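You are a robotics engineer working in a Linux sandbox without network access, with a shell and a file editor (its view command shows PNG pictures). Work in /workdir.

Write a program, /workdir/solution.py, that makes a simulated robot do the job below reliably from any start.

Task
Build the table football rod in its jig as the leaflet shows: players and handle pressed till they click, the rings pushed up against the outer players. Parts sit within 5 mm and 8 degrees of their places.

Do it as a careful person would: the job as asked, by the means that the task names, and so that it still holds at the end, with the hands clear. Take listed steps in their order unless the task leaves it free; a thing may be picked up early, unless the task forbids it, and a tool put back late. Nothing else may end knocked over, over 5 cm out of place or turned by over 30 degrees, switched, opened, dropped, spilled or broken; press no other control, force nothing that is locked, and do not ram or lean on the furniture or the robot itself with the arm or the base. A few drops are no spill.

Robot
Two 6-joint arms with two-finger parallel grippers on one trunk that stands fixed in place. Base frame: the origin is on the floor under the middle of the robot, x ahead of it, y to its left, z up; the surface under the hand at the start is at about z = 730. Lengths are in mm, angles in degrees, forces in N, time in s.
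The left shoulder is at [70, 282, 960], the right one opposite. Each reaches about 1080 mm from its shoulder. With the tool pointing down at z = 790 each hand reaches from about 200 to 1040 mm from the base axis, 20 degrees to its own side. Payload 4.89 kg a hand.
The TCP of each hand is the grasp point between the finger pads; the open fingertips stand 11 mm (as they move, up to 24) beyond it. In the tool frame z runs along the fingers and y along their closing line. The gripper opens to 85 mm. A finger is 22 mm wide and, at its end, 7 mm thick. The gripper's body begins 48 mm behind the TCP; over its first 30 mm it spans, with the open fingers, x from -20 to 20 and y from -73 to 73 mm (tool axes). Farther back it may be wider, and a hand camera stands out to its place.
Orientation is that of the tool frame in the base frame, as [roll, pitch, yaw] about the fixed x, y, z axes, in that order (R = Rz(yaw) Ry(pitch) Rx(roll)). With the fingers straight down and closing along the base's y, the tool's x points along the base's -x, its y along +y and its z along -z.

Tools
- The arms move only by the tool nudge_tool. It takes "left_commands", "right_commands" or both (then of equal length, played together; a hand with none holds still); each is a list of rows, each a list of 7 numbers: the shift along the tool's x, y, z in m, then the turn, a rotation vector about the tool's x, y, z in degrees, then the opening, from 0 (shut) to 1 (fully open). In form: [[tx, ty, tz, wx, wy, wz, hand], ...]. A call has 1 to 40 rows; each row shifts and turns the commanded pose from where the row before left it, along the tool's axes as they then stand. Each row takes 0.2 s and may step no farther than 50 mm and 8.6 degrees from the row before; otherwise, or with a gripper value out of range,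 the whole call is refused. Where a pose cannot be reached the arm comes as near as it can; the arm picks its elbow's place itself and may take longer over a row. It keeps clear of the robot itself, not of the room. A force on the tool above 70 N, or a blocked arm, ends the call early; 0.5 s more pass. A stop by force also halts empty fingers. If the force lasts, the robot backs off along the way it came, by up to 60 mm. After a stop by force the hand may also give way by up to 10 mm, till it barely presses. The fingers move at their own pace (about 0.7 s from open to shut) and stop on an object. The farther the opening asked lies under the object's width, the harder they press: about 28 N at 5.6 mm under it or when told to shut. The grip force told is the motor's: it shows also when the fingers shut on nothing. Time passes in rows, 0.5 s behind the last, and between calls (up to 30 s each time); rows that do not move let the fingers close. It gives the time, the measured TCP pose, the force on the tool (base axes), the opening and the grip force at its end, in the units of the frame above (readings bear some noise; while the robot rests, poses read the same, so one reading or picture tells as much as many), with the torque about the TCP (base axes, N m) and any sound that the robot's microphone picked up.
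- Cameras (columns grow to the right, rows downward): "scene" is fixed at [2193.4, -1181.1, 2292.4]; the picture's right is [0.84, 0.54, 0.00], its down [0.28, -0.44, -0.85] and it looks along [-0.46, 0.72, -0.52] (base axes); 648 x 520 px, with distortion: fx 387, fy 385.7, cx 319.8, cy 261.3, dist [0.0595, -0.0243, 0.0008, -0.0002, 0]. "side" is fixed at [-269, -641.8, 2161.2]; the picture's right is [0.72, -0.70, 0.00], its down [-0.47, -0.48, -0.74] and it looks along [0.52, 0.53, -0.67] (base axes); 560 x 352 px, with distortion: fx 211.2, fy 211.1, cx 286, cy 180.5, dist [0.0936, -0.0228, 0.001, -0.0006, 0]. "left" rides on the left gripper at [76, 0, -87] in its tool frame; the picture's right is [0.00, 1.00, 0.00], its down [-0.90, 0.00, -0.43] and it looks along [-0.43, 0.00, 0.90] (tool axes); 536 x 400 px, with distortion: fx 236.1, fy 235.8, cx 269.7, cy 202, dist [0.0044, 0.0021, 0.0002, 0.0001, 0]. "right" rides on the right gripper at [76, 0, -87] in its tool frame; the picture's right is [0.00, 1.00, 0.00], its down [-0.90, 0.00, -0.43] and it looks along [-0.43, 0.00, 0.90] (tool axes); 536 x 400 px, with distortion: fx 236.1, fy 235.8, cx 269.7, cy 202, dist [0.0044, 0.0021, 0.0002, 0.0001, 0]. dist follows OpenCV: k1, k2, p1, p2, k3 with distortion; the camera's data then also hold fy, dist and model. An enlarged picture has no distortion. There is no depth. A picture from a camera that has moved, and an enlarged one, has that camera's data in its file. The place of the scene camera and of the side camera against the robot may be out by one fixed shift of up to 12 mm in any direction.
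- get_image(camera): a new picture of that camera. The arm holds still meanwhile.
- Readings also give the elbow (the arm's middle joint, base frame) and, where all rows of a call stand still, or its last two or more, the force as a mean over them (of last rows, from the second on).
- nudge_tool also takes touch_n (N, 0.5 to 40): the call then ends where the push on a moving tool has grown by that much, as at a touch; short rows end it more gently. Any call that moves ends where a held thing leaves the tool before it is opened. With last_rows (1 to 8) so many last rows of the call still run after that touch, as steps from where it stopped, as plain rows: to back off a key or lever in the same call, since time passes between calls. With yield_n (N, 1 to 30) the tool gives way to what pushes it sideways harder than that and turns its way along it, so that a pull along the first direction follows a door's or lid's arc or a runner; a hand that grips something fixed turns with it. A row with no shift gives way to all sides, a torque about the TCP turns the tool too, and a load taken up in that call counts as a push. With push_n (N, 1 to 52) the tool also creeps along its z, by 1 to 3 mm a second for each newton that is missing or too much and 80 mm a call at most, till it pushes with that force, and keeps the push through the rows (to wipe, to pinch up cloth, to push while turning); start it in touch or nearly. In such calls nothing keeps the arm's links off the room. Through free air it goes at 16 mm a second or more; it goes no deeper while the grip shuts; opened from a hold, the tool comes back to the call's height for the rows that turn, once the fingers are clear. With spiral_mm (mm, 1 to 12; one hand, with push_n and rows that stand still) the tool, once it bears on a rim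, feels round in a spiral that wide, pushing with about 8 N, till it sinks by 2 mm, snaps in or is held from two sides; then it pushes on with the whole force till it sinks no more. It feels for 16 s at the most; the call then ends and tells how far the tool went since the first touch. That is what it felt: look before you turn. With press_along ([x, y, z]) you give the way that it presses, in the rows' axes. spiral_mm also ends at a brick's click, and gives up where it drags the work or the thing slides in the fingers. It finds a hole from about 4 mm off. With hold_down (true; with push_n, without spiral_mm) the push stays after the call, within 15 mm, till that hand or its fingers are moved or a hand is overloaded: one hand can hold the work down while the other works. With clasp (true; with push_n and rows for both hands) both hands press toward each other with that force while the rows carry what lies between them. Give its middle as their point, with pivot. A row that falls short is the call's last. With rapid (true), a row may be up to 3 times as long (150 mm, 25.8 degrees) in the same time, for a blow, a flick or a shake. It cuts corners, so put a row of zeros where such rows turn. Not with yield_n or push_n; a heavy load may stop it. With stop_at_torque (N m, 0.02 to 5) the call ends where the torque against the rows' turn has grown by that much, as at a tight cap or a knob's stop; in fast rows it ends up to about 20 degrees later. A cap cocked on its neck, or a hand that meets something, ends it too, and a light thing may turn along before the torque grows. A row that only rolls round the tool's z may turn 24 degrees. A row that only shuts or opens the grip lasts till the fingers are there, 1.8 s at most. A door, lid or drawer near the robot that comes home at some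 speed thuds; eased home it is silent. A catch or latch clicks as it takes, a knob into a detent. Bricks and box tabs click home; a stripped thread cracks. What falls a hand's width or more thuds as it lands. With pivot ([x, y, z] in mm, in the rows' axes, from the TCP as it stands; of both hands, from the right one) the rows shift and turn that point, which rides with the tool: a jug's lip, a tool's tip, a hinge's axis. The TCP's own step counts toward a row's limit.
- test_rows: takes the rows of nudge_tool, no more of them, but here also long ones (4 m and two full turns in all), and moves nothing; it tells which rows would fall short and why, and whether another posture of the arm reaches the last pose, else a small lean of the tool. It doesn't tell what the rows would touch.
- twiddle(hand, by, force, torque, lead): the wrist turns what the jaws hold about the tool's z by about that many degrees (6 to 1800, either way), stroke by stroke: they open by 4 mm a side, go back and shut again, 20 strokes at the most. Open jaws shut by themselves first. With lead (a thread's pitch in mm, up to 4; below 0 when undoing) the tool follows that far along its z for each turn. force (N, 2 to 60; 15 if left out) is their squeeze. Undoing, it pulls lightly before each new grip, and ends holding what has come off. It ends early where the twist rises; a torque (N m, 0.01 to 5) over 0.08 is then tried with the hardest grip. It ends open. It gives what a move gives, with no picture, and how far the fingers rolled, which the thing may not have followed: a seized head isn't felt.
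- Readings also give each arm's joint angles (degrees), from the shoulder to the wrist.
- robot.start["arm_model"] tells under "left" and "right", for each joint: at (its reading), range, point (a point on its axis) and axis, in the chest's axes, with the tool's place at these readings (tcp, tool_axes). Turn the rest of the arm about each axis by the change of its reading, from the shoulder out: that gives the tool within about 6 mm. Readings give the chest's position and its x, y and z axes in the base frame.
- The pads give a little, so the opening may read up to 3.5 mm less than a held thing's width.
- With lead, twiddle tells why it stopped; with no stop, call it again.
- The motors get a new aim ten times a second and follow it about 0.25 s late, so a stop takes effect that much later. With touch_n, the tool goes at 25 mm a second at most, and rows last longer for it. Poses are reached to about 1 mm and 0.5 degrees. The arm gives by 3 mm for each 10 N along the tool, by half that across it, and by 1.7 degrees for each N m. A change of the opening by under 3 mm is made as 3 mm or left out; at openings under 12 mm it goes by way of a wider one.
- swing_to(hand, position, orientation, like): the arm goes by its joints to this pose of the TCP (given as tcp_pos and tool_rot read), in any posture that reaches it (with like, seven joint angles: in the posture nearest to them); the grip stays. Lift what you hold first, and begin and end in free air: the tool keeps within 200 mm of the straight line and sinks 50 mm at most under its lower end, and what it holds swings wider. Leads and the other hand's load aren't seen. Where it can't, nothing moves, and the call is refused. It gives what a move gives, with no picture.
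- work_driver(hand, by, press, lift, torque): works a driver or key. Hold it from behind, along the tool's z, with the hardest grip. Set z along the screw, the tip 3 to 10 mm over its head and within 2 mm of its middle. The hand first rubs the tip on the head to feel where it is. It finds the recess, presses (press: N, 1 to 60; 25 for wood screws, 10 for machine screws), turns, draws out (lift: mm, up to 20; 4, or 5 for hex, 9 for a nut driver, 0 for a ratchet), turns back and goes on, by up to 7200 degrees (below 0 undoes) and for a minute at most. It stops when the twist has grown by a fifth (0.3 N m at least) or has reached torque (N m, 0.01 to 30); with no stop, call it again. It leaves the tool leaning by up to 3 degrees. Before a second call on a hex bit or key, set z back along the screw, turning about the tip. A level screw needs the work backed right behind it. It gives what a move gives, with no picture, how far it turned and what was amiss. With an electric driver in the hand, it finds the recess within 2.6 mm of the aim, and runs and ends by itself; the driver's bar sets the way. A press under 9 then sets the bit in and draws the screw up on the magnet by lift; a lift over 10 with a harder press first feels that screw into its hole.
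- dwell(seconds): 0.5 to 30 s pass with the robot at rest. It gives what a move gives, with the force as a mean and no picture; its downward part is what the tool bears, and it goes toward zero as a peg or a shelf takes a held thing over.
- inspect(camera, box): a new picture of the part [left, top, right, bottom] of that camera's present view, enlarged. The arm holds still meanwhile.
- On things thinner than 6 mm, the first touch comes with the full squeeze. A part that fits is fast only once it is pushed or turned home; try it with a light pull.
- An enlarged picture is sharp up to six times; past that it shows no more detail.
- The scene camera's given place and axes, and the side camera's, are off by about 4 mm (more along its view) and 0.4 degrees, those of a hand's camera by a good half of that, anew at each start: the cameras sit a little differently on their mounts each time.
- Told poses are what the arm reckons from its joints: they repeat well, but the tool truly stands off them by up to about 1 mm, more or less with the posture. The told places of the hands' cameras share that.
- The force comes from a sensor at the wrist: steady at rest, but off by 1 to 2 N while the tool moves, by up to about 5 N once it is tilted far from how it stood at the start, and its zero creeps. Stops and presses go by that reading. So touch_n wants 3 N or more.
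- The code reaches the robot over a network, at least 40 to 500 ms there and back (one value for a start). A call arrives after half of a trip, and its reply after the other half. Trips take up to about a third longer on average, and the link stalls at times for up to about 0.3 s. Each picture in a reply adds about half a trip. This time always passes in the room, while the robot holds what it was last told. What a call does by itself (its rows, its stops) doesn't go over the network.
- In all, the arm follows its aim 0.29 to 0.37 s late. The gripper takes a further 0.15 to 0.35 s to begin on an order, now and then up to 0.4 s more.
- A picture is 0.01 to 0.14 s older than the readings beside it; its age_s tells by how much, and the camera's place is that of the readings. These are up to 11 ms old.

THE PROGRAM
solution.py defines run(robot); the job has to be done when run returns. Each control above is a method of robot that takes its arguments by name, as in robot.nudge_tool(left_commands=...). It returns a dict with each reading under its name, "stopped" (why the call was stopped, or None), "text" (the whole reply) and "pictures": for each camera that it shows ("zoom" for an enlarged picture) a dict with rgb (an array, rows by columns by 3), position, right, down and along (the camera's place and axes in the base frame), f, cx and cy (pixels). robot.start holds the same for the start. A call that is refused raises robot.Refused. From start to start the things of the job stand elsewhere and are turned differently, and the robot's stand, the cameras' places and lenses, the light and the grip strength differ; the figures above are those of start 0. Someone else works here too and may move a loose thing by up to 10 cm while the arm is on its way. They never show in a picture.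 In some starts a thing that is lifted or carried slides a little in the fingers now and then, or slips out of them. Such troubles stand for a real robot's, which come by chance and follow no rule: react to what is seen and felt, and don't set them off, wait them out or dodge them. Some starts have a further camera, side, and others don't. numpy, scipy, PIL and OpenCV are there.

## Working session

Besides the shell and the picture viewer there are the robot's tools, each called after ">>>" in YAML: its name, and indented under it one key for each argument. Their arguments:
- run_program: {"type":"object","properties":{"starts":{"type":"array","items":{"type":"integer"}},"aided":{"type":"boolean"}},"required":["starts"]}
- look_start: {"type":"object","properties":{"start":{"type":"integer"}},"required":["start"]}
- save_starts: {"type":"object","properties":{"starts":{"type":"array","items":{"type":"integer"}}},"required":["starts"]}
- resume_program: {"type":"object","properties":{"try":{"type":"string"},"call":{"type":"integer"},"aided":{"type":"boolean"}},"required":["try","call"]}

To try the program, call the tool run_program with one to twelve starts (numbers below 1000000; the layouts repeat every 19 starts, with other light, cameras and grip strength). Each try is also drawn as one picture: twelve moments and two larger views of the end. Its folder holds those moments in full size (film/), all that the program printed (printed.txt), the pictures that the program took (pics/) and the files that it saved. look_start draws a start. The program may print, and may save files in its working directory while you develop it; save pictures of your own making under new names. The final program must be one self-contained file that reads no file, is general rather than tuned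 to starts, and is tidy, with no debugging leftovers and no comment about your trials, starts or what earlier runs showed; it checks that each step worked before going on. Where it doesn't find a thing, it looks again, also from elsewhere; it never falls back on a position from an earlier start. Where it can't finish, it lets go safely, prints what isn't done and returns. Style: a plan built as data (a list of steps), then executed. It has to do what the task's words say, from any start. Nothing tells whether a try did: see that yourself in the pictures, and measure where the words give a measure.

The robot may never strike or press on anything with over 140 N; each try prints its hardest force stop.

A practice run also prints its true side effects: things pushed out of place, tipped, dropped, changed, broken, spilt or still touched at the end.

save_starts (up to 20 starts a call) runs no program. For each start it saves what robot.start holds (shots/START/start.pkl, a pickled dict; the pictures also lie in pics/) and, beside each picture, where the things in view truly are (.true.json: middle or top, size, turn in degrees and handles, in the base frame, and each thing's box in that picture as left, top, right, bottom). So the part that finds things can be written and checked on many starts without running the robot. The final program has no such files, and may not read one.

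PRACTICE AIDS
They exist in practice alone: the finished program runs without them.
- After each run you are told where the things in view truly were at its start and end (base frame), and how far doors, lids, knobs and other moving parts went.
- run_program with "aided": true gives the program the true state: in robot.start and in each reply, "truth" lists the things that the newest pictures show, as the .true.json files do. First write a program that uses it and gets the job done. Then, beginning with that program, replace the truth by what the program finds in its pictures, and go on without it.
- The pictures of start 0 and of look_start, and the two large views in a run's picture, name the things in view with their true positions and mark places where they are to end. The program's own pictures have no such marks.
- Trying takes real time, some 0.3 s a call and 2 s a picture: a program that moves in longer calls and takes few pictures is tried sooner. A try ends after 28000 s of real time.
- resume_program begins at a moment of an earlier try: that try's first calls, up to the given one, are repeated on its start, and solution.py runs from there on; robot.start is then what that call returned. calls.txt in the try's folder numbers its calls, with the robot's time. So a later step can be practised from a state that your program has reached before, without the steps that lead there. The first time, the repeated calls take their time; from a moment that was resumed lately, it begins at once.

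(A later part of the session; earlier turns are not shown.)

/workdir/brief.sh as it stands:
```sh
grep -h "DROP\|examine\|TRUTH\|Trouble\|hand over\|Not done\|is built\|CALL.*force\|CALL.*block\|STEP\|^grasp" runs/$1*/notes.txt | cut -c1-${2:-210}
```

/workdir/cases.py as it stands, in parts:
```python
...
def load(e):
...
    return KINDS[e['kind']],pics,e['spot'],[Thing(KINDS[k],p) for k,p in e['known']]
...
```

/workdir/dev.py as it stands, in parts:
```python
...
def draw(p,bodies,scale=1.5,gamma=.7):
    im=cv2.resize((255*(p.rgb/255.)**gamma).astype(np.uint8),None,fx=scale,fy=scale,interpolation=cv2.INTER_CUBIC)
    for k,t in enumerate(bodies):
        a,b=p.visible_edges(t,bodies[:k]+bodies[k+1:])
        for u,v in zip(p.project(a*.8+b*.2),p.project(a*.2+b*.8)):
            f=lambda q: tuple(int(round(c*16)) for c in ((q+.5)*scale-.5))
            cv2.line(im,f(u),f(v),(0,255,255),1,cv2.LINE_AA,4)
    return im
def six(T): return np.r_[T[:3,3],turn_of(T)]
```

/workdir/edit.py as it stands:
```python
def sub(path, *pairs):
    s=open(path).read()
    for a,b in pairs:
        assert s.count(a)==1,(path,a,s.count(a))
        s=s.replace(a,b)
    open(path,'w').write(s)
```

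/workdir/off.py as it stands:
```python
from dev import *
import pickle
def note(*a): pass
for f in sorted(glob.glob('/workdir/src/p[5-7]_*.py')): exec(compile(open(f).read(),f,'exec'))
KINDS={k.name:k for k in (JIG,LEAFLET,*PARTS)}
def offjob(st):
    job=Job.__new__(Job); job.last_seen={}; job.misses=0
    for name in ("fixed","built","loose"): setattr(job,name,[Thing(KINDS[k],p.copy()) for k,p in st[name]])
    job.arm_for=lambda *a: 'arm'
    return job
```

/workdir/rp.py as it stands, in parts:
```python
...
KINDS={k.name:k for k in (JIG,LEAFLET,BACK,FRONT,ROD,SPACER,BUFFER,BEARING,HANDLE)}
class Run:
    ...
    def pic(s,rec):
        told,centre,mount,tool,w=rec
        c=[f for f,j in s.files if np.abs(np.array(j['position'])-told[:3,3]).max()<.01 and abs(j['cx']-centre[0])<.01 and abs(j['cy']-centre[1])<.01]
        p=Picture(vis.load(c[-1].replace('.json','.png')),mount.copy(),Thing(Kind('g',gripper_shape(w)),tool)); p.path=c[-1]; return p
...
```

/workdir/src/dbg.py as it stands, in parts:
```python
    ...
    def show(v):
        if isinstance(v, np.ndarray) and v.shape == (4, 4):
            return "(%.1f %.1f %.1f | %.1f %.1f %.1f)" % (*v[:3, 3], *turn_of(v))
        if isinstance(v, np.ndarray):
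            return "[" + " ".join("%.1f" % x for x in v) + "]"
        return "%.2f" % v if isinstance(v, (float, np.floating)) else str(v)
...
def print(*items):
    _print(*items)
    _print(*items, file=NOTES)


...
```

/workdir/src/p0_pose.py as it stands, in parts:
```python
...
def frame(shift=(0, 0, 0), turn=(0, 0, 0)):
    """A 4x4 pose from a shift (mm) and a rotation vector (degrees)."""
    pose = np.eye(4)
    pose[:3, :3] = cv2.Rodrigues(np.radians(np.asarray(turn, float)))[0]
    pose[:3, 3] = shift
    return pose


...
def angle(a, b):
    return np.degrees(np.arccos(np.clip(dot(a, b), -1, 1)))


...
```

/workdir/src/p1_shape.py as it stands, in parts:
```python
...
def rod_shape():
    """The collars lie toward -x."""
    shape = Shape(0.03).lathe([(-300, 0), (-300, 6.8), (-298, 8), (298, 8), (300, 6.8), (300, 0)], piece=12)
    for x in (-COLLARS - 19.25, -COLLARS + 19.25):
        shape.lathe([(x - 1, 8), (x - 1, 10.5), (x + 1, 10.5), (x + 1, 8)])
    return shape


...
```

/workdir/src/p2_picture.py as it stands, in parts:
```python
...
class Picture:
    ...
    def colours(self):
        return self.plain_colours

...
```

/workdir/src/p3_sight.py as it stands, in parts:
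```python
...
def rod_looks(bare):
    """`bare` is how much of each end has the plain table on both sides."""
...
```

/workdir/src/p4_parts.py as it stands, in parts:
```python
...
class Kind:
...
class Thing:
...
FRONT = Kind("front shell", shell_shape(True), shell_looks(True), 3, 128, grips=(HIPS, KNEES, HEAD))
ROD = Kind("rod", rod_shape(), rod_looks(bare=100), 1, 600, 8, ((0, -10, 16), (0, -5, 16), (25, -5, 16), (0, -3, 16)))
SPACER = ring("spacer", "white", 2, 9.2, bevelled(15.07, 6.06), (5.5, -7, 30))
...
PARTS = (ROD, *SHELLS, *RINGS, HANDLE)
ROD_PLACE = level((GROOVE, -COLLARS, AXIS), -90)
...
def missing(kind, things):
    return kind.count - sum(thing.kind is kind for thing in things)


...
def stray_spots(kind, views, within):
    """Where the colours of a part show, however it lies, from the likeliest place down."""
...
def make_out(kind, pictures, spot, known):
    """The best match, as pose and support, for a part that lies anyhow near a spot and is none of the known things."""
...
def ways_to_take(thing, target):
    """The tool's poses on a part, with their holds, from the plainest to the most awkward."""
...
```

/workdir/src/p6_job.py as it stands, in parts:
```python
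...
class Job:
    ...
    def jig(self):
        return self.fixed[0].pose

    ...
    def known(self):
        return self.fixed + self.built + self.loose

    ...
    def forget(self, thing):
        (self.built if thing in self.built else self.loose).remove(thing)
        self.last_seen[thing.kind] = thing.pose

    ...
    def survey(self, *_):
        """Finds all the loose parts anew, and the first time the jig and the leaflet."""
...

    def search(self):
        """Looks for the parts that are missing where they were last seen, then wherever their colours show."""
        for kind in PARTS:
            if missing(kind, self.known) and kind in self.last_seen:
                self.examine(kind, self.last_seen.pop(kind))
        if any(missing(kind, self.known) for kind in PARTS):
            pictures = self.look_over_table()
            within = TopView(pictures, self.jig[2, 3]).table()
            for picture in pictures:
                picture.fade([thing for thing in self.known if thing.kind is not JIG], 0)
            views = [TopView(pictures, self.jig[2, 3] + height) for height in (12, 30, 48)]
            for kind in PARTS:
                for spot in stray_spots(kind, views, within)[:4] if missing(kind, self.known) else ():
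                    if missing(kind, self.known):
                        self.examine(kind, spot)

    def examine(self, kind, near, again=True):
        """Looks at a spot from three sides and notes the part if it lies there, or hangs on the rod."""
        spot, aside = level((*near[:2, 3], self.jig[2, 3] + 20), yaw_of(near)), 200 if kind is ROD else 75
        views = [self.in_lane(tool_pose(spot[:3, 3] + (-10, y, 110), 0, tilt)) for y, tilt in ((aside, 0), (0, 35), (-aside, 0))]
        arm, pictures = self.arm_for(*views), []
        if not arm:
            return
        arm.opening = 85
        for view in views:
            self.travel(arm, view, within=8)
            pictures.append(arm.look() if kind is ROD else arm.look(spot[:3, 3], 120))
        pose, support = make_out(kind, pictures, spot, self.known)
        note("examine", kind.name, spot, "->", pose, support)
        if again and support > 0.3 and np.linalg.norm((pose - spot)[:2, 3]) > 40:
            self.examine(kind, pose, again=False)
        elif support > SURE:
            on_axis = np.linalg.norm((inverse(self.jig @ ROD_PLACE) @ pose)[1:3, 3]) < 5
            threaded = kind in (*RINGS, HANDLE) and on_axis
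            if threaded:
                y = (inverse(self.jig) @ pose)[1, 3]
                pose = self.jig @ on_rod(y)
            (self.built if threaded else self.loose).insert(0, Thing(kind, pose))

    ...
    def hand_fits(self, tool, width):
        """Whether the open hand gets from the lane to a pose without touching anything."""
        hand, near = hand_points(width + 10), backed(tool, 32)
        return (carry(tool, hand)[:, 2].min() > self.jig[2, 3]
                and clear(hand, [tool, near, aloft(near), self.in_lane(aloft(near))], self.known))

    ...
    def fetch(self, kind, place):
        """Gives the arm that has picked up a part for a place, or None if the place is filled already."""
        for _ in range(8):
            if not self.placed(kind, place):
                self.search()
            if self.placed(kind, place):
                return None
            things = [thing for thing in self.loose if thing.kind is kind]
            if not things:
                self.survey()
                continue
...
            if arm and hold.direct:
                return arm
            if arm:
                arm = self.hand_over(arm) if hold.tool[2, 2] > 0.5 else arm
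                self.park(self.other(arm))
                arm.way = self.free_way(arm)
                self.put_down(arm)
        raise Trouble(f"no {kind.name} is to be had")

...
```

```bash
cd /workdir; bash brief.sh 035_start11 | tail -40; echo; bash brief.sh 035_start19 | sed -n 1,90p
```

```text
STEP find the jig and the parts
STEP lay the left back shell
grasp left (442.0 413.8 756.8 | 15.0 179.1 -0.2) 28.10 hold (-15.0 0.0 26.6 | 0.0 180.0 0.0) 0.00
STEP lay the middle back shell
grasp left (362.2 -116.9 756.8 | 106.9 -144.3 -0.1) 28.10 hold (-15.0 0.0 26.6 | 0.0 180.0 0.0) 0.00
STEP lay the right back shell
grasp right (467.2 -487.1 756.4 | 166.8 -67.4 -0.1) 28.10 hold (-15.0 0.0 26.6 | 0.0 180.0 0.0) 0.00
STEP lay the rod
grasp right (678.3 -30.3 772.0 | 121.0 120.8 12.8) 15.60 hold (-0.0 0.0 14.0 | 0.0 180.0 0.0) 0.00
      DROP rod (592.3 -28.5 834.3 | 123.3 123.1 8.5) lean False call 119
Trouble in 'lay the rod': the rod slipped out of the fingers
STEP lay the rod
examine rod (594.4 -28.2 749.9 | -0.0 -0.0 -90.1) -> (594.4 -28.2 749.9 | -0.0 -0.0 -90.1) 0.00
      TRUTH ([654.0, -28.0, 740.0], 178.0, 90, [726.0, 755.0]) ([622.0, -206.0, 750.0], -2.0, 90, [733.0, 767.0])
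examine rod (656.0 -28.0 749.9 | 0.0 0.0 91.0) -> (654.3 -26.5 739.4 | 0.5 0.5 -88.7) 0.78
      TRUTH ([654.0, -28.0, 740.0], 178.0, 90, [726.0, 755.0]) ([622.0, -206.0, 750.0], -2.0, 90, [733.0, 767.0])
Trouble in 'lay the rod': the rod lies where no hand can take it
STEP lay the rod
examine rod (654.3 -26.5 749.9 | 0.0 0.0 -88.7) -> (654.2 -26.4 739.4 | 0.4 0.5 -88.7) 0.79
      TRUTH ([654.0, -28.0, 740.0], 178.0, 90, [726.0, 755.0]) ([622.0, -206.0, 750.0], -2.0, 90, [733.0, 767.0])
Trouble in 'lay the rod': the rod lies where no hand can take it
STEP lay the rod
examine rod (654.2 -26.4 749.9 | 0.0 0.0 -88.7) -> (654.3 -26.4 739.5 | 0.5 0.5 -88.7) 0.77
      TRUTH ([654.0, -28.0, 740.0], 178.0, 90, [726.0, 755.0]) ([622.0, -206.0, 750.0], -2.0, 90, [733.0, 767.0])
Trouble in 'lay the rod': the rod lies where no hand can take it
STEP lay the rod
examine rod (654.3 -26.4 749.9 | 0.0 0.0 -88.7) -> (654.3 -26.4 739.5 | 0.3 0.4 -88.7) 0.75
      TRUTH ([654.0, -28.0, 740.0], 178.0, 90, [726.0, 755.0]) ([622.0, -206.0, 750.0], -2.0, 90, [733.0, 767.0])
Trouble in 'lay the rod': the rod lies where no hand can take it
Not done: lay the rod; lay the left front shell; press the left player shut; lay the middle front shell; press the middle player shut; lay the right front shell; press the right player shut; thread the left spa

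STEP find the jig and the parts
STEP lay the left back shell
grasp left (507.1 346.8 756.1 | -44.6 174.3 -0.3) 28.20 hold (-15.0 0.0 26.6 | 0.0 180.0 0.0) 0.00
STEP lay the middle back shell
examine back shell (499.0 -356.3 749.4 | -0.0 -0.0 -98.2) -> (454.2 -419.2 729.3 | 0.4 -0.2 -98.0) 0.86
examine back shell (454.2 -419.2 749.4 | -0.0 -0.0 -98.0) -> (453.9 -418.9 729.6 | 0.2 -0.2 -98.0) 0.86
      TRUTH ([607.0, 150.0, 770.0], -90.0, 0, [761.0, 779.0]) ([617.0, -378.0, 739.0], -135.0, 0, [730.0, 748.0]) ([454.0, -420.0, 739.0], 172.0, 0, [730.0, 748.0])
      TRUTH ([607.0, 150.0, 770.0], -90.0, 0, [761.0, 779.0]) ([617.0, -378.0, 739.0], -135.0, 0, [730.0, 748.0]) ([454.0, -420.0, 739.0], 172.0, 0, [730.0, 748.0])
grasp right (455.8 -405.1 755.8 | -135.9 -117.7 -0.1) 28.20 hold (-15.0 0.0 26.6 | 0.0 180.0 0.0) 0.00
STEP lay the right back shell
grasp right (606.6 -367.2 756.1 | -68.0 -166.7 0.0) 28.20 hold (-15.0 0.0 26.6 | 0.0 180.0 0.0) 0.00
STEP lay the rod
grasp right (778.1 -80.4 770.7 | 120.9 121.1 12.6) 15.70 hold (-0.0 0.0 14.0 | 0.0 180.0 0.0) 0.00
      DROP rod (724.1 -80.6 834.0 | 120.7 121.0 12.9) lean False call 130
Trouble in 'lay the rod': the rod slipped out of the fingers
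STEP lay the rod
examine rod (727.1 -80.8 749.4 | 0.0 0.0 -89.9) -> (727.1 -80.8 749.4 | 0.0 0.0 -89.9) 0.00
      TRUTH ([782.0, -81.0, 758.0], 180.0, 90, [745.0, 770.0]) ([722.0, -255.0, 750.0], -2.0, 90, [734.0, 766.0])
examine rod (784.0 -80.0 749.4 | 0.0 0.0 90.0) -> (784.0 -80.0 749.4 | 0.0 0.0 90.0) 0.00
      TRUTH ([782.0, -81.0, 758.0], 180.0, 90, [745.0, 770.0]) ([722.0, -255.0, 750.0], -2.0, 90, [734.0, 766.0])
examine rod (660.0 -88.0 749.4 | 0.0 0.0 116.0) -> (659.9 -112.5 778.3 | 1.2 -0.8 114.5) 0.47
      TRUTH ([782.0, -81.0, 758.0], 180.0, 90, [745.0, 770.0]) ([722.0, -255.0, 750.0], -2.0, 90, [734.0, 766.0])
examine rod (780.0 -156.0 749.4 | 0.0 0.0 91.0) -> (780.0 -156.0 749.4 | 0.0 0.0 91.0) 0.00
      TRUTH ([782.0, -81.0, 758.0], 180.0, 90, [745.0, 770.0]) ([722.0, -255.0, 750.0], -2.0, 90, [734.0, 766.0])
examine rod (720.0 -84.0 749.4 | 0.0 0.0 102.0) -> (720.0 -84.0 749.4 | 0.0 0.0 102.0) 0.00
      TRUTH ([782.0, -81.0, 758.0], 180.0, 90, [745.0, 770.0]) ([722.0, -255.0, 750.0], -2.0, 90, [734.0, 766.0])
grasp right (779.2 -80.6 770.6 | 120.5 121.3 13.1) 16.00 hold (-0.0 0.0 14.0 | 0.0 180.0 0.0) 0.00
STEP lay the left front shell
grasp left (667.9 308.0 756.2 | 159.4 -83.3 -0.1) 28.20 hold (-15.0 0.0 26.6 | 0.0 180.0 0.0) 0.00
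STEP press the left player shut
STEP lay the middle front shell
grasp left (480.1 9.6 755.9 | 166.6 67.5 -0.3) 28.20 hold (-15.0 0.0 26.6 | 0.0 180.0 0.0) 0.00
STEP press the middle player shut
STEP lay the right front shell
grasp right (543.4 -578.7 756.0 | -106.0 145.4 -0.3) 28.20 hold (-15.0 0.0 26.6 | 0.0 180.0 0.0) 0.00
STEP press the right player shut
STEP thread the left spacer
grasp left (721.7 154.4 765.4 | -127.4 127.0 0.0) 29.40 hold (5.5 0.0 16.8 | 0.0 180.0 0.0) 0.00
      DROP spacer (625.6 249.2 858.5 | 113.2 -110.3 -44.9) lean True call 347
Trouble in 'thread the left spacer': the spacer slipped out of the fingers
STEP thread the left spacer
examine spacer (616.1 246.9 749.4 | 0.0 0.0 95.2) -> (637.8 189.6 768.0 | 3.4 -3.3 90.4) 0.34
examine spacer (637.8 189.6 749.4 | 0.0 0.0 90.5) -> (637.8 189.6 749.4 | 0.0 0.0 90.5) 0.00
      TRUTH ([722.0, 74.0, 749.0], 0.0, 90, [733.0, 764.0]) ([454.0, 3006.0, 15.0], 82.0, 90, [-6.0, 36.0])
      TRUTH ([722.0, 74.0, 749.0], 0.0, 90, [733.0, 764.0]) ([454.0, 3006.0, 15.0], 82.0, 90, [-6.0, 36.0])
examine spacer (724.0 -106.0 749.4 | 0.0 0.0 90.0) -> (723.0 -106.5 741.5 | -16.0 -32.4 -6.3) 0.45
      TRUTH ([722.0, 74.0, 749.0], 0.0, 90, [733.0, 764.0]) ([454.0, 3006.0, 15.0], 82.0, 90, [-6.0, 36.0])
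examine spacer (782.0 24.0 749.4 | 0.0 0.0 100.0) -> (719.0 71.3 756.2 | 4.4 -1.5 140.1) 0.38
examine spacer (719.0 71.3 749.4 | 0.0 0.0 140.2) -> (717.0 72.5 758.6 | 8.2 2.5 -137.6) 0.33
      TRUTH ([722.0, 74.0, 749.0], 0.0, 90, [733.0, 764.0]) ([454.0, 3006.0, 15.0], 82.0, 90, [-6.0, 36.0])
      TRUTH ([722.0, 74.0, 749.0], 0.0, 90, [733.0, 764.0]) ([454.0, 3006.0, 15.0], 82.0, 90, [-6.0, 36.0])
examine spacer (780.0 -46.0 749.4 | 0.0 0.0 10.0) -> (716.0 5.2 765.2 | -70.4 14.8 -156.1) 0.31
examine spacer (716.0 5.2 749.4 | -0.0 -0.0 -176.6) -> (770.0 -54.8 760.4 | 14.8 -38.7 5.5) 0.47
      TRUTH ([722.0, 74.0, 749.0], 0.0, 90, [733.0, 764.0]) ([454.0, 3006.0, 15.0], 82.0, 90, [-6.0, 36.0])
      TRUTH ([722.0, 74.0, 749.0], 0.0, 90, [733.0, 764.0]) ([454.0, 3006.0, 15.0], 82.0, 90, [-6.0, 36.0])
examine spacer (724.0 -26.0 749.4 | 0.0 0.0 130.0) -> (774.7 -96.4 755.6 | -14.9 -37.2 -5.6) 0.47
examine spacer (774.7 -96.4 749.4 | 0.0 0.0 -10.0) -> (777.3 -143.8 753.7 | -22.0 -35.2 -7.0) 0.33
      TRUTH ([722.0, 74.0, 749.0], 0.0, 90, [733.0, 764.0]) ([454.0, 3006.0, 15.0], 82.0, 90, [-6.0, 36.0])
      TRUTH ([722.0, 74.0, 749.0], 0.0, 90, [733.0, 764.0]) ([454.0, 3006.0, 15.0], 82.0, 90, [-6.0, 36.0])
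grasp left (721.3 79.9 765.7 | 127.1 -127.3 -0.1) 29.40 hold (5.5 0.0 16.8 | 0.0 180.0 0.0) 0.00
STEP thread the left buffer
examine spacer (626.3 173.9 749.4 | 0.0 0.0 90.0) -> (626.3 173.9 749.4 | 0.0 0.0 90.0) 0.00
      TRUTH ([626.0, 173.0, 774.0], 0.0, 90, [759.0, 789.0]) ([454.0, 3006.0, 15.0], 82.0, 90, [-6.0, 36.0])
examine spacer (998.0 -682.0 749.4 | 0.0 0.0 120.0) -> (897.3 -713.6 760.5 | 15.5 -7.3 90.2) 0.35
examine spacer (897.3 -713.6 749.4 | 0.0 0.0 91.5) -> (897.3 -713.6 749.4 | 0.0 0.0 91.5) 0.00
      TRUTH ([626.0, 173.0, 774.0], 0.0, 90, [759.0, 789.0]) ([454.0, 3006.0, 15.0], 82.0, 90, [-6.0, 36.0])
      TRUTH ([626.0, 173.0, 774.0], 0.0, 90, [759.0, 789.0]) ([454.0, 3006.0, 15.0], 82.0, 90, [-6.0, 36.0])
examine spacer (772.0 -178.0 749.4 | 0.0 0.0 10.0) -> (773.7 -189.4 743.2 | 0.6 -1.6 45.1) 0.15
      TRUTH ([626.0, 173.0, 774.0], 0.0, 90, [759.0, 789.0]) ([454.0, 3006.0, 15.0], 82.0, 90, [-6.0, 36.0])
examine spacer (780.0 -222.0 749.4 | 0.0 0.0 10.0) -> (775.6 -234.6 740.6 | 37.0 -37.8 117.1) 0.18
      TRUTH ([626.0, 173.0, 774.0], 0.0, 90, [759.0, 789.0]) ([454.0, 3006.0, 15.0], 82.0, 90, [-6.0, 36.0])
examine spacer (774.0 94.0 749.4 | 0.0 0.0 100.0) -> (777.8 18.2 754.1 | -5.9 -35.6 -1.8) 0.38
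examine spacer (777.8 18.2 749.4 | 0.0 0.0 -3.5) -> (716.8 4.5 770.1 | 40.4 -41.6 89.5) 0.32
      TRUTH ([626.0, 173.0, 774.0], 0.0, 90, [759.0, 789.0]) ([454.0, 3006.0, 15.0], 82.0, 90, [-6.0, 36.0])
      TRUTH ([626.0, 173.0, 774.0], 0.0, 90, [759.0, 789.0]) ([454.0, 3006.0, 15.0], 82.0, 90, [-6.0, 36.0])
grasp left (721.8 -73.7 766.5 | -127.5 126.8 -0.2) 31.70 hold (-0.0 0.0 15.6 | 0.0 180.0 0.0) 0.00
      DROP buffer (709.2 -33.1 833.7 | -127.5 127.1 -0.2) lean False call 533
Trouble in 'thread the left buffer': the buffer slipped out of the fingers
STEP thread the left buffer
examine buffer (709.4 -33.4 749.4 | 0.0 0.0 90.2) -> (722.8 -70.4 750.8 | -0.6 0.9 90.8) 0.92
      TRUTH ([722.0, -71.0, 751.0], -177.0, 90, [730.0, 772.0]) ([722.0, -139.0, 751.0], -90.0, 90, [734.0, 768.0])
examine spacer (720.0 -102.0 749.4 | 0.0 0.0 90.0) -> (780.8 -167.1 747.2 | -6.2 -38.1 -1.1) 0.44
examine spacer (780.8 -167.1 749.4 | 0.0 0.0 -3.0) -> (789.1 -185.4 741.9 | -19.3 -19.9 -3.0) 0.21
      TRUTH ([626.0, 173.0, 774.0], 0.0, 90, [759.0, 789.0]) ([454.0, 3006.0, 15.0], 82.0, 90, [-6.0, 36.0])
      TRUTH ([626.0, 173.0, 774.0], 0.0, 90, [759.0, 789.0]) ([454.0, 3006.0, 15.0], 82.0, 90, [-6.0, 36.0])
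examine spacer (782.0 24.0 749.4 | 0.0 0.0 10.0) -> (758.7 -23.1 754.8 | 0.2 -28.7 0.3) 0.37
examine spacer (758.7 -23.1 749.4 | 0.0 0.0 0.4) -> (759.0 -75.1 752.7 | -1.6 -28.5 0.3) 0.42
      TRUTH ([626.0, 173.0, 774.0], 0.0, 90, [759.0, 789.0]) ([454.0, 3006.0, 15.0], 82.0, 90, [-6.0, 36.0])
      TRUTH ([626.0, 173.0, 774.0], 0.0, 90, [759.0, 789.0]) ([454.0, 3006.0, 15.0], 82.0, 90, [-6.0, 36.0])
examine spacer (726.0 -22.0 749.4 | 0.0 0.0 20.0) -> (778.6 -72.4 750.8 | -18.9 -37.1 -6.1) 0.46
```

View /workdir/runs/035_start11/film.png

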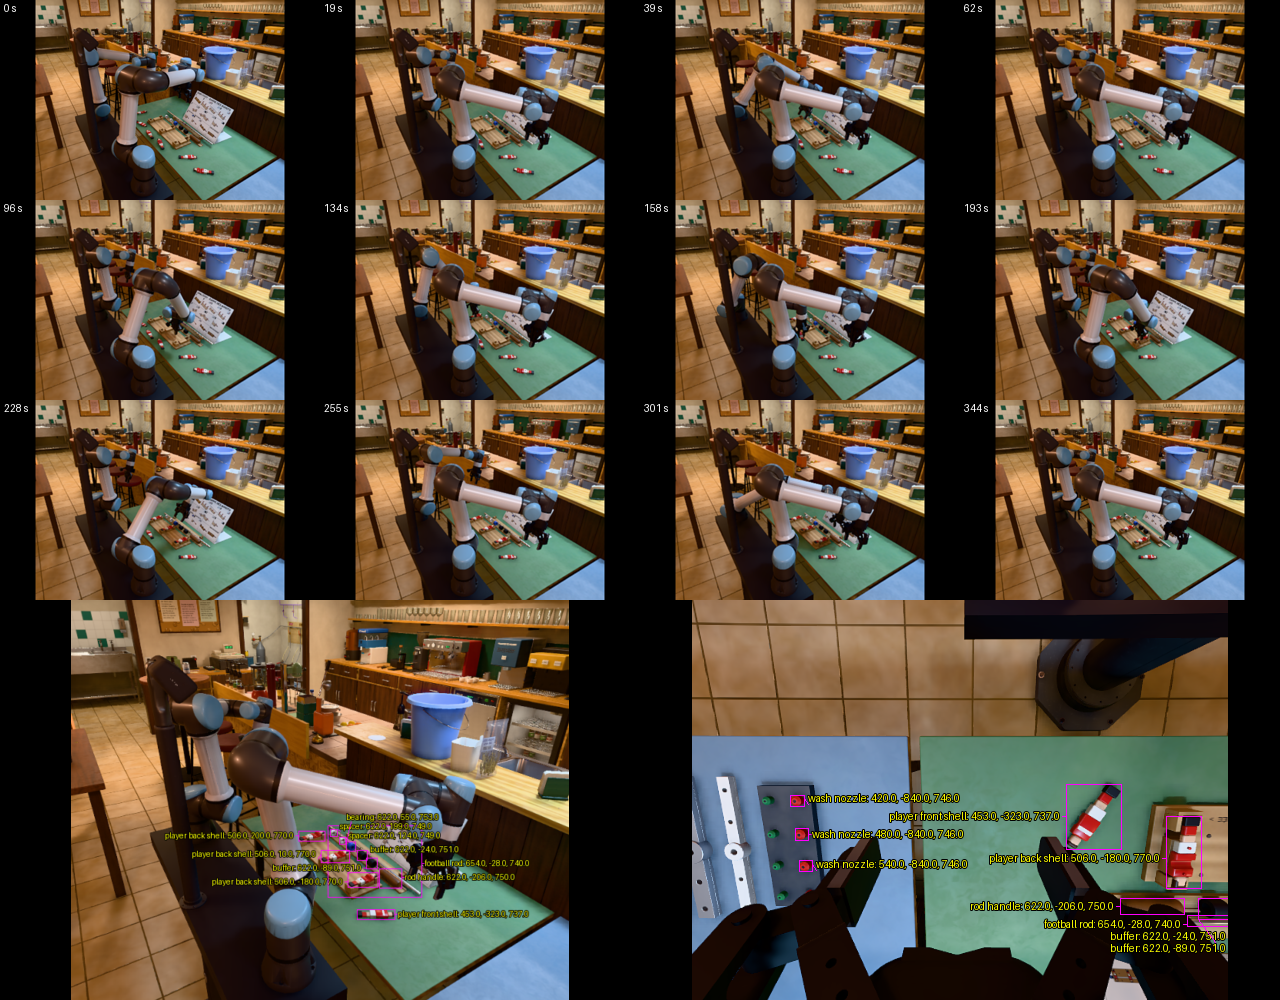

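```bash
cd /workdir && cat t17.py cases.py rp.py | head -120; ls runs/035_start19 | head; du -sh runs; df -h . | tail -1
```

```text
from cases import *
from multiprocessing import Pool
C=pickle.load(open('cases.pkl','rb'))
def one(n):
    cv2.setNumThreads(1)
    e=C[n]; kind,pics,spot,known=load(e); t=time.process_time()
    pose,s=make_out(kind,pics,spot,known); err,dt,tilt=judge(e,kind,pose)
    good=err<5 and dt<12
    flag=('ok' if s>.55 else 'WEAK') if good else ('FALSE' if s>.55 else 'MISSED' if near(e)<45 else '-')
    return '%d %s at %.0f: err %.1f tilt err %.0f (%.0f) %.2f (old %.2f) %.1fs %s'%(n,kind.name,near(e),err,dt,tilt,s,e['old'][1],time.process_time()-t,flag)
if __name__=='__main__':
    ns=[n for n,e in enumerate(C) if any(k in e['kind'] or k==str(n) for k in sys.argv[1:])]
    with Pool(2) as P:
        for r in P.imap(one,ns):
            if not r.endswith('-') or float(r.split(') ')[1].split()[0])>.42: print(r)
from rp import *
import dev,ast
dev.note=lambda *a: None
def collect(names):
    out=[]
    for name in names:
        R=Run(name); L=open(R.dir+'/notes.txt').read().split('\n')
        groups=[]
        for i,e in enumerate(R.log):
            if len(e['pics'])==3:
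                key=(e['kind'],e['pics'][0][0][:3,3].tobytes())
                if not groups or groups[-1][0]!=key: groups.append((key,[]))
                groups[-1][1].append(i)
        ex=[]
        for n,l in enumerate(L):
            if l.startswith('examine'):
                looks=[float(x.split()[-1]) for x in L[max(0,n-2):n] if x.startswith('   looks')]
                if max(looks)<=0.15: continue
                m=re.match(r'examine (.*?) \((.*?) \| (.*?)\) -> \((.*?) \| (.*?)\) (.*)',l)
                f=lambda s:[float(x) for x in s.split()]
                t=next(x for x in L[n:] if 'TRUTH' in x)
                truth=[ast.literal_eval(x) for x in re.findall(r'\(\[.*?\]\)',t)]
                ex.append(dict(run=name,kind=m[1],spot=frame(f(m[2]),f(m[3])),old=(frame(f(m[4]),f(m[5])),float(m[6])),truth=truth))
        g=0
        for e in ex:
            for k in range(g,min(g+3,len(groups))):
                rec=R.log[groups[k][1][0]]
                if rec['kind']==e['kind'] and abs(rec['pics'][1][3][1,3]-e['spot'][1,3])<9:
                    e['pics']=[(R.pic(r).path,r) for r in rec['pics']]; e['known']=rec['hiders']; out.append(e); g=k+1; break
    return out
def load(e):
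    pics=[Picture(vis.load(f.replace('.json','.png')),r[2].copy(),Thing(Kind('g',gripper_shape(r[4])),r[3])) for f,r in e['pics']]
    return KINDS[e['kind']],pics,e['spot'],[Thing(KINDS[k],p) for k,p in e['known']]
def judge(e,kind,pose):
    mid=kind.middle(pose)[:3,3]
    if not e['truth']: return 999,0,0
    t=min(e['truth'],key=lambda t:np.linalg.norm(np.array(t[0])-mid))
    tilt=angle(pose[:3,2 if kind in SHELLS else 0],np.array([0,0,1.]))
    dt=abs(tilt-t[2]) if kind in SHELLS else min(abs(tilt-t[2]),abs(180-tilt-t[2]))
    return np.linalg.norm(np.array(t[0])-mid),dt,t[2]
def near(e): return min([np.hypot(*(np.array(t[0][:2])-e['spot'][:2,3])) for t in e['truth']]+[999])
if __name__=='__main__':
    C=collect(sys.argv[1:]); pickle.dump(C,open('cases.pkl','wb')); print(len(C))
    for n,e in enumerate(C): print(n,e['run'],e['kind'],'true at %.0f'%near(e),'old: err %.1f tilt err %.0f (%.0f)'%judge(e,KINDS[e['kind']],e['old'][0]),e['old'][1])
from dev import *
import pickle
KINDS={k.name:k for k in (JIG,LEAFLET,BACK,FRONT,ROD,SPACER,BUFFER,BEARING,HANDLE)}
class Run:
    def __init__(s,name):
        s.dir=glob.glob(f'runs/{name}*')[0]; s.log=pickle.load(open(s.dir+'/log.pkl','rb'))
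        s.files=[(f,json.load(open(f))) for f in sorted(glob.glob(s.dir+'/pics/*.json')) if 'true' not in f]
    def pic(s,rec):
        told,centre,mount,tool,w=rec
        c=[f for f,j in s.files if np.abs(np.array(j['position'])-told[:3,3]).max()<.01 and abs(j['cx']-centre[0])<.01 and abs(j['cy']-centre[1])<.01]
        p=Picture(vis.load(c[-1].replace('.json','.png')),mount.copy(),Thing(Kind('g',gripper_shape(w)),tool)); p.path=c[-1]; return p
    def args(s,i):
        e=s.log[i]; return [s.pic(r) for r in e['pics']],KINDS[e['kind']],e['guess'],e['loose'],[Thing(KINDS[k],T) for k,T in e['hiders']]
    def list(s,by=None):
        for i,e in enumerate(s.log):
            if e['by'] not in ('recognise','<genexpr>','find_jig','calibrate') and (by is None or e['by'] in by): print(i,e['by'],e['kind'],os.path.basename(s.pic(e['pics'][0]).path),six(inverse(e['guess'])@e['out'][0]),round(e['out'][1],2))
    def show(s,i,scale=1.5,more=()):
        pics,kind,guess,loose,hid=s.args(i); p=pics[0]
        im=cv2.resize((255*(p.rgb/255.)**.7).astype(np.uint8),None,fx=scale,fy=scale,interpolation=cv2.INTER_CUBIC)
        for j,col in zip((i,*more),((0,255,255),(255,255,0),(255,0,255))):
            _,kind,_,_,hid=s.args(j)
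            a,b=p.visible_edges(Thing(kind,s.log[j]['out'][0]),hid)
            for u,v in zip(p.project(a*.8+b*.2),p.project(a*.2+b*.8)):
                f=lambda q: tuple(int(round(c*16)) for c in ((q+.5)*scale-.5))
                cv2.line(im,f(u),f(v),col,1,cv2.LINE_AA,4)
        return im
calls.txt
film
film.png
log.pkl
notes.txt
pics
printed.txt
solution.py
states.pkl
1.9G	runs
/dev/vda        252G  3.5G   78G   5% /
```

```bash
cd /workdir && for d in runs/0[12]* runs/03*; do if [ -f $d/notes.txt ]; then a=$(grep -c "slipped out" $d/notes.txt); b=$(grep -c "DROP" $d/notes.txt); echo -n "$(basename $d):$a/$b "; fi; done; echo; cat t10.py
```

```text
022_start4:1/0 022_start5:0/0 022_start7:0/0 023_start5:0/0 024_start5:0/0 025_start5:0/0 026_start10:0/0 026_start11:0/0 026_start12:1/0 026_start13:0/0 026_start8:0/0 026_start9:0/0 027_start11:0/0 027_start14:0/0 027_start15:0/0 027_start16:0/0 027_start17:0/0 027_start18:0/0 027_start19:1/0 027_start20:0/0 027_start21:0/0 027_start3:0/0 028_start12:0/0 030_start12:0/0 031_start14:0/0 031_start16:0/0 032_start14:6/6 032_start16:6/6 033_start13:3/2 033_start7:3/3 034_start11:1/1 034_start19:1/1 034_start3:2/2 034_start4:7/7 035_start11:1/1 035_start19:3/3 
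from off import *
seen=set()
for d in sorted(glob.glob('runs/02[2-7]_start*')):
    n=int(d.split('start')[1])%19
    if not os.path.exists(d+'/states.pkl') or n in seen: continue
    S=pickle.load(open(d+'/states.pkl','rb'))
    if 'lay the left back shell' not in S: continue
    seen.add(n); job=offjob(S['lay the left back shell']); job.loose.sort(key=lambda t:-t.pose[1,3]); out=[]; t0=time.time()
    for s in PLAN:
        if s.action in (Job.lay,Job.thread):
            th=[t for t in job.loose if t.kind is s.kind][0]; job.forget(th)
            if th.kind in SHELLS: th.pose[2,3]=job.jig[2,3]
            try:
                _,hold,way=job.plan_grasp(th,s.place); sl=angle(way[0][:3,2],np.array([0,0,-1.]))
                out.append('%s:%.0f%s%s'%(s.kind.name[:2],hold.cost,'/%.0f'%sl if sl>2 else '','>%d,%d'%tuple((way[2]-way[1])[:2,3]) if distance(way[1],way[2])>1 else ''))
            except Trouble: out.append(s.kind.name+':NONE')
            job.built.append(Thing(s.kind,job.jig@s.place))
    print(n,'%.1fs'%(time.time()-t0),' '.join(out),flush=True)
```

```bash
cd /workdir && export OMP_NUM_THREADS=1 && cat off.py dev.py | head -50; cat > t22.py <<'E'
from off import *
import dev
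S=pickle.load(open('runs/035_start11/states.pkl','rb'))
job=offjob(S['lay the rod']); rod=[t for t in job.loose if t.kind is ROD][0]; job.forget(rod)
for grips in (ROD.grips, tuple((x,z,16) for x in (0,15,30,45) for z in (-10,-5,-3)), tuple((x,z,16) for z in (-10,-5,-3) for x in (0,12,24,36))):
    ROD.grips=grips
    for pose in (frame((654.3,-26.5,739.4),(0.5,0.5,-88.7)),frame((654.3,-10,739.4),(0.5,0.5,-88.7)),frame((654.3,-45,739.4),(0.5,0.5,-88.7)),frame((654.3,-60,739.4),(0.5,0.5,-88.7)),frame((658,-26.5,743.4),(0,0,-90)),frame((590,-26.5,738.4),(0,0,-90)),frame((622,-26.5,778),(0,0,-90))):
        t0=time.time(); th=Thing(ROD,pose); W=ways_to_take(th,job.jig@ROD_PLACE)
        ok=[(t,h) for t,h in W if job.hand_fits(t,h.width)]
        print(len(W),len(ok),'%.1fs'%(time.time()-t0),[(six(h.tool)[:20],round(angle(t[:3,2],np.array([0,0,-1.])))) for t,h in ok[:3]])
    print()
E
python3 t22.py
```

```text
from dev import *
import pickle
def note(*a): pass
for f in sorted(glob.glob('/workdir/src/p[5-7]_*.py')): exec(compile(open(f).read(),f,'exec'))
KINDS={k.name:k for k in (JIG,LEAFLET,*PARTS)}
def offjob(st):
    job=Job.__new__(Job); job.last_seen={}; job.misses=0
    for name in ("fixed","built","loose"): setattr(job,name,[Thing(KINDS[k],p.copy()) for k,p in st[name]])
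    job.arm_for=lambda *a: 'arm'
    return job
import glob,json,os,re,time,sys
import vis
for f in sorted(glob.glob('/workdir/src/p[0-4]_*.py')): exec(compile(open(f).read(),f,'exec'))
np.set_printoptions(suppress=True,precision=2,linewidth=200)
MOUNT=np.eye(4); MOUNT[:3,:3]=Rotation.from_matrix(np.array([[0,1,0],[-.9028,0,-.4301],[-.4301,0,.9028]]).T).as_matrix(); MOUNT[:3,3]=[75.5,0,-87.1]
def getpic(path,mount=None,opening=85):
    p=Picture(vis.load(path),np.eye(4) if mount is None else mount,None); p.gripper=Thing(Kind("g",gripper_shape(opening)),p.told@inverse(MOUNT)); p.path=path
    return p
def survey(n):
    fs=sorted(f for f in glob.glob(f'runs/018_start{n}/pics/0*.png') if not f.split('/')[-1].startswith('000'))
    M={'left':np.eye(4),'right':np.eye(4)}
    P=[getpic(f,M['left' if 'left' in f else 'right']) for f in fs]
    return [P[i] for i in (0,1,2,3,8,9)],P[4:8],P[10:14],json.load(open(f'runs/018_start{n}/truth.json'))
def draw(p,bodies,scale=1.5,gamma=.7):
    im=cv2.resize((255*(p.rgb/255.)**gamma).astype(np.uint8),None,fx=scale,fy=scale,interpolation=cv2.INTER_CUBIC)
    for k,t in enumerate(bodies):
        a,b=p.visible_edges(t,bodies[:k]+bodies[k+1:])
        for u,v in zip(p.project(a*.8+b*.2),p.project(a*.2+b*.8)):
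            f=lambda q: tuple(int(round(c*16)) for c in ((q+.5)*scale-.5))
            cv2.line(im,f(u),f(v),(0,255,255),1,cv2.LINE_AA,4)
    return im
def six(T): return np.r_[T[:3,3],turn_of(T)]
216 0 1.3s []
216 0 1.2s []
216 0 1.3s []
216 6 1.3s [(array([ -0.  ,   0.  ,  21.04,   0.  , 180.  ,   0.  ]), 1), (array([   0.  ,   -0.  ,   21.04, -180.  ,    0.  ,    0.  ]), 1), (array([ -6.22,   0.  ,  21.06, 178.46,  -0.  ,  23.49]), 14)]
224 4 2.5s [(array([ 25.  ,   0.  ,  19.04,   0.  , 180.  ,   0.  ]), 0), (array([  25.  ,   -0.  ,   19.04, -180.  ,    0.  ,    0.  ]), 0), (array([  31.22,    0.  ,   21.06,   -0.  , -165.  ,   -0.  ]), 15)]
224 0 1.1s []
224 187 13.1s [(array([ -0.  ,   0.  ,  14.04,   0.  , 180.  ,   0.  ]), 12), (array([   0.  ,   -0.  ,   14.04, -180.  ,    0.  ,    0.  ]), 12), (array([ -0.  ,   0.  ,  19.04,   0.  , 180.  ,   0.  ]), 12)]

648 2 3.5s [(array([ 30.  ,   0.  ,  21.04,   0.  , 180.  ,   0.  ]), 1), (array([  30.  ,   -0.  ,   21.04, -180.  ,    0.  ,    0.  ]), 1)]
648 2 3.5s [(array([ 45.  ,   0.  ,  21.04,   0.  , 180.  ,   0.  ]), 1), (array([  45.  ,   -0.  ,   21.04, -180.  ,    0.  ,    0.  ]), 1)]
648 4 3.5s [(array([ 15.  ,   0.  ,  21.04,   0.  , 180.  ,   0.  ]), 1), (array([  15.  ,   -0.  ,   21.04, -180.  ,    0.  ,    0.  ]), 1), (array([  8.78,   0.  ,  23.06, 178.46,  -0.  ,  23.49]), 14)]
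648 6 3.5s [(array([ -0.  ,   0.  ,  21.04,   0.  , 180.  ,   0.  ]), 1), (array([   0.  ,   -0.  ,   21.04, -180.  ,    0.  ,    0.  ]), 1), (array([ -6.22,   0.  ,  21.06, 178.46,  -0.  ,  23.49]), 14)]
672 21 7.5s [(array([ 30.  ,   0.  ,  21.04,   0.  , 180.  ,   0.  ]), 12), (array([  30.  ,   -0.  ,   21.04, -180.  ,    0.  ,    0.  ]), 12), (array([ 30.  ,   0.  ,  19.04,   0.  , 180.  ,   0.  ]), 0)]
672 0 3.4s []
672 580 48.0s [(array([ -0.  ,   0.  ,  14.04,   0.  , 180.  ,   0.  ]), 12), (array([   0.  ,   -0.  ,   14.04, -180.  ,    0.  ,    0.  ]), 12), (array([ -0.  ,   0.  ,  19.04,   0.  , 180.  ,   0.  ]), 12)]

648 6 3.8s [(array([ 24.  ,   0.  ,  21.04,   0.  , 180.  ,   0.  ]), 1), (array([  24.  ,   -0.  ,   21.04, -180.  ,    0.  ,    0.  ]), 1), (array([  30.22,    0.  ,   23.06,   -0.  , -165.  ,   -0.  ]), 16)]
648 0 3.6s []
648 2 3.6s [(array([ 12.  ,   0.  ,  21.04,   0.  , 180.  ,   0.  ]), 1), (array([  12.  ,   -0.  ,   21.04, -180.  ,    0.  ,    0.  ]), 1)]
648 6 4.6s [(array([ -0.  ,   0.  ,  21.04,   0.  , 180.  ,   0.  ]), 1), (array([   0.  ,   -0.  ,   21.04, -180.  ,    0.  ,    0.  ]), 1), (array([ -6.22,   0.  ,  21.06, 178.46,  -0.  ,  23.49]), 14)]
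672 30 9.4s [(array([ 24.  ,   0.  ,  19.04,   0.  , 180.  ,   0.  ]), 0), (array([  24.  ,   -0.  ,   19.04, -180.  ,    0.  ,    0.  ]), 0), (array([ 36.  ,   0.  ,  19.04,   0.  , 180.  ,   0.  ]), 0)]
672 0 3.6s []
672 597 47.4s [(array([ -0.  ,   0.  ,  14.04,   0.  , 180.  ,   0.  ]), 12), (array([   0.  ,   -0.  ,   14.04, -180.  ,    0.  ,    0.  ]), 12), (array([ 12.  ,   0.  ,  14.04,   0.  , 180.  ,   0.  ]), 12)]
```

```bash
cd /workdir && grep -n -B3 -A2 "^examine rod" runs/035_start19/notes.txt | cut -c1-200 | head -40
```

```text
72-Trouble in 'lay the rod': the rod slipped out of the fingers
73-STEP lay the rod
74-   looks rod (809.0 -82.0 719.5 | 0.2 0.2 -90.0) 0.89
75:examine rod (727.1 -80.8 749.4 | 0.0 0.0 -89.9) -> (727.1 -80.8 749.4 | 0.0 0.0 -89.9) 0.00
76-      TRUTH ([782.0, -81.0, 758.0], 180.0, 90, [745.0, 770.0]) ([722.0, -255.0, 750.0], -2.0, 90, [734.0, 766.0])
77-   looks rod (809.3 -82.2 716.8 | -0.1 0.1 89.6) 0.63
78:examine rod (784.0 -80.0 749.4 | 0.0 0.0 90.0) -> (784.0 -80.0 749.4 | 0.0 0.0 90.0) 0.00
79-      TRUTH ([782.0, -81.0, 758.0], 180.0, 90, [745.0, 770.0]) ([722.0, -255.0, 750.0], -2.0, 90, [734.0, 766.0])
80-   looks rod (659.0 -110.9 765.0 | 0.5 -0.3 115.2) 0.76
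81:examine rod (660.0 -88.0 749.4 | 0.0 0.0 116.0) -> (659.9 -112.5 778.3 | 1.2 -0.8 114.5) 0.47
82-      TRUTH ([782.0, -81.0, 758.0], 180.0, 90, [745.0, 770.0]) ([722.0, -255.0, 750.0], -2.0, 90, [734.0, 766.0])
83-   looks rod (794.4 -150.8 709.5 | 0.0 -0.0 85.1) 0.47
84:examine rod (780.0 -156.0 749.4 | 0.0 0.0 91.0) -> (780.0 -156.0 749.4 | 0.0 0.0 91.0) 0.00
85-      TRUTH ([782.0, -81.0, 758.0], 180.0, 90, [745.0, 770.0]) ([722.0, -255.0, 750.0], -2.0, 90, [734.0, 766.0])
86-   looks rod (757.8 -92.3 702.9 | 0.5 -0.4 105.7) 0.72
87:examine rod (720.0 -84.0 749.4 | 0.0 0.0 102.0) -> (720.0 -84.0 749.4 | 0.0 0.0 102.0) 0.00
88-      TRUTH ([782.0, -81.0, 758.0], 180.0, 90, [745.0, 770.0]) ([722.0, -255.0, 750.0], -2.0, 90, [734.0, 766.0])
89-survey 
```

```bash
cd /workdir && export OMP_NUM_THREADS=1 && cat > t23.py <<'E'
from rp import *
import dev
dev.note=lambda *a: print(*[six(x) if isinstance(x,np.ndarray) else x for x in a])
R=Run('035_start19'); S=pickle.load(open(R.dir+'/states.pkl','rb'))
E=S['start']['examined']
e=[e for e in E if e['kind']=='rod'][int(sys.argv[1])]
spot,recs=e['pics']; pics=[R.pic(r) for r in recs]; known=[Thing(KINDS[k],p) for k,p in e['known']]
print([ (t.kind.name,six(t.pose)) for t in known[:2]])
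pose,s=make_out(ROD,pics,spot,known); print(six(pose),s)
ims=[np.vstack([draw(p,[Thing(ROD,frame((782,-81,758),(0,0,-90)))],1),np.dstack([np.uint8(255*p.colours['other'])]*3)]) for p in pics]
cv2.imwrite('v/rod.png',np.hstack(ims)[...,::-1])
E
python3 t23.py 0
```

```text
[('jig', array([604.71, -40.18, 729.38,   0.04,   0.14,   0.12])), ('leaflet', array([866.01,  28.49, 729.38,   0.  ,   0.  ,  -2.  ]))]
   looks rod [808.99 -82.03 719.53   0.2    0.2  -89.96] 0.8911326876735994
[727.09 -80.76 749.38   0.     0.   -89.9 ] 0.0
```

View /workdir/v/rod.png

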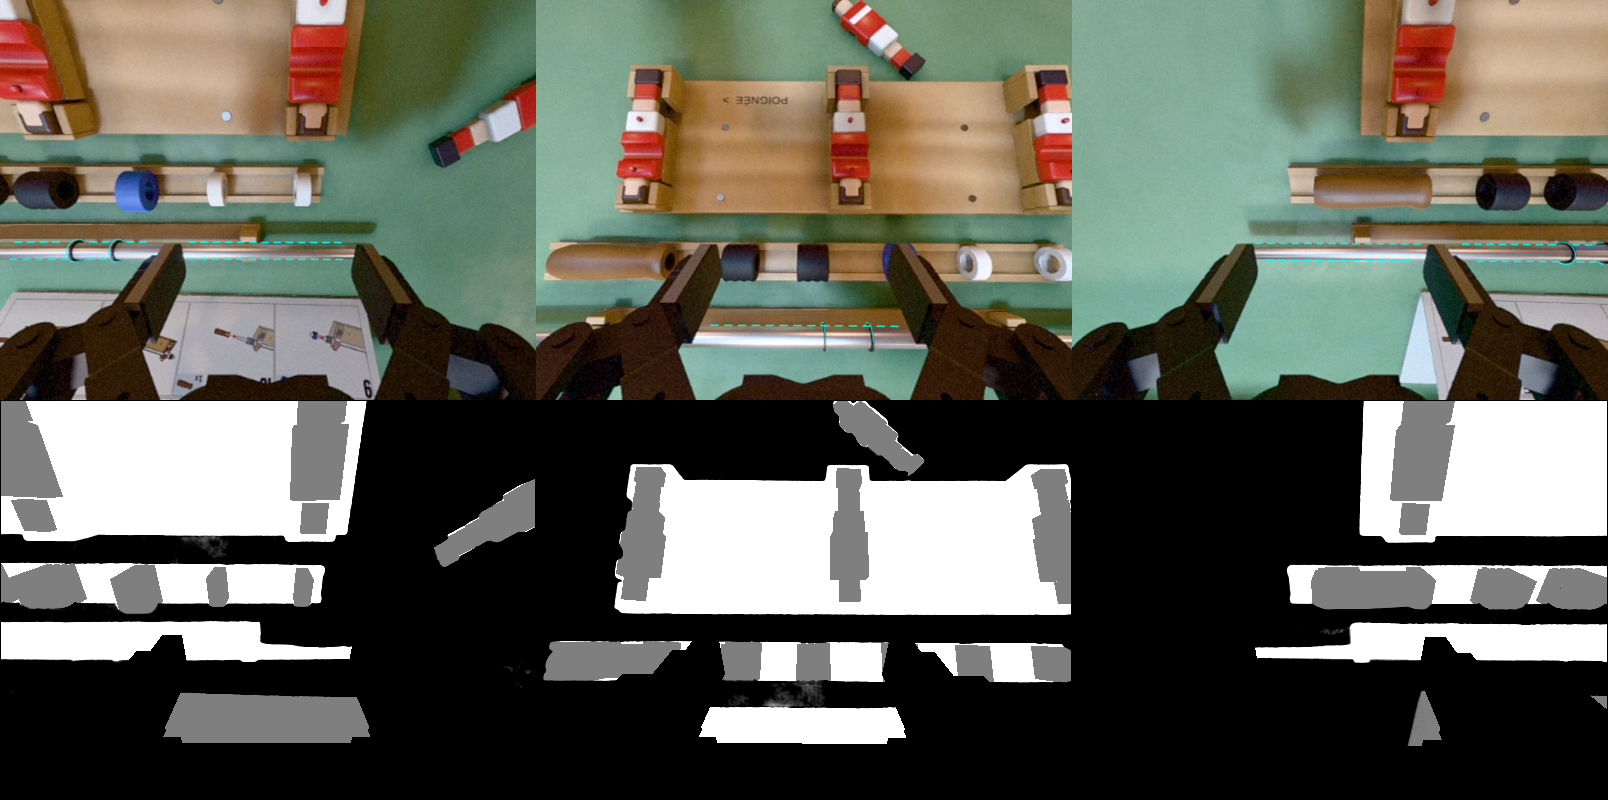

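```bash
cd /workdir && python3 - <<'E'
from edit import sub
sub('src/p4_parts.py',
('''ROD = Kind("rod", rod_shape(), rod_looks(bare=100), 1, 600, 8, ((0, -10, 16), (0, -5, 16), (25, -5, 16), (0, -3, 16)))''',
'''ROD = Kind("rod", rod_shape(), rod_looks(bare=100), 1, 600, 8, tuple(product((0, 15, 30, 45), (-10, -5, -3), (16,))))'''))
sub('src/p6_job.py',
('''    def search(self):
        """Looks for the parts that are missing where they were last seen, then wherever their colours show."""
        for kind in PARTS:
            if missing(kind, self.known) and kind in self.last_seen:
                self.examine(kind, self.last_seen.pop(kind))
        if any(missing(kind, self.known) for kind in PARTS):
''','''    def search(self, kind):
        """Looks for a missing part where it was last seen, then wherever its colours show."""
        if missing(kind, self.known) and kind in self.last_seen:
            self.examine(kind, self.last_seen.pop(kind))
        if missing(kind, self.known):
'''),
('''            for kind in PARTS:
                for spot in stray_spots(kind, views, within)[:4] if missing(kind, self.known) else ():
                    if missing(kind, self.known):
                        self.examine(kind, spot)
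''','''            for spot in stray_spots(kind, views, within)[:4]:
                if missing(kind, self.known):
                    self.examine(kind, spot)
'''),
('''        arm.opening = 85
        for view in views:''','''        arm.opening = 0 if kind is ROD else 85    # open fingers would hide the rod's ends
        for view in views:'''),
('''                self.search()
''','''                self.search(kind)
'''),
('''            if not things:
                self.survey()
                continue
''','''            if not things:
                self.survey()
                things = [thing for thing in self.loose if thing.kind is kind]
            if not things:
                break
'''))
E
grep -n "def fetch" -A26 src/p6_job.py
```

```text
316:    def fetch(self, kind, place):
317-        """Gives the arm that has picked up a part for a place, or None if the place is filled already."""
318-        for _ in range(8):
319-            if not self.placed(kind, place):
320-                self.search(kind)
321-            if self.placed(kind, place):
322-                return None
323-            things = [thing for thing in self.loose if thing.kind is kind]
324-            if not things:
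325-                self.survey()
326-                things = [thing for thing in self.loose if thing.kind is kind]
327-            if not things:
328-                break
329-            arm, hold = self.take(things[self.misses % len(things)], place)
330-            if arm and hold.direct:
331-                return arm
332-            if arm:
333-                arm = self.hand_over(arm) if hold.tool[2, 2] > 0.5 else arm
334-                self.park(self.other(arm))
335-                arm.way = self.free_way(arm)
336-                self.put_down(arm)
337-        raise Trouble(f"no {kind.name} is to be had")
338-
339-    # ---------------------------------------------------------- the steps
340-
341-    def lay(self, kind, place):
342-        """Lowers a shell or the rod into its place, trying a little to each side till it sinks in."""
```

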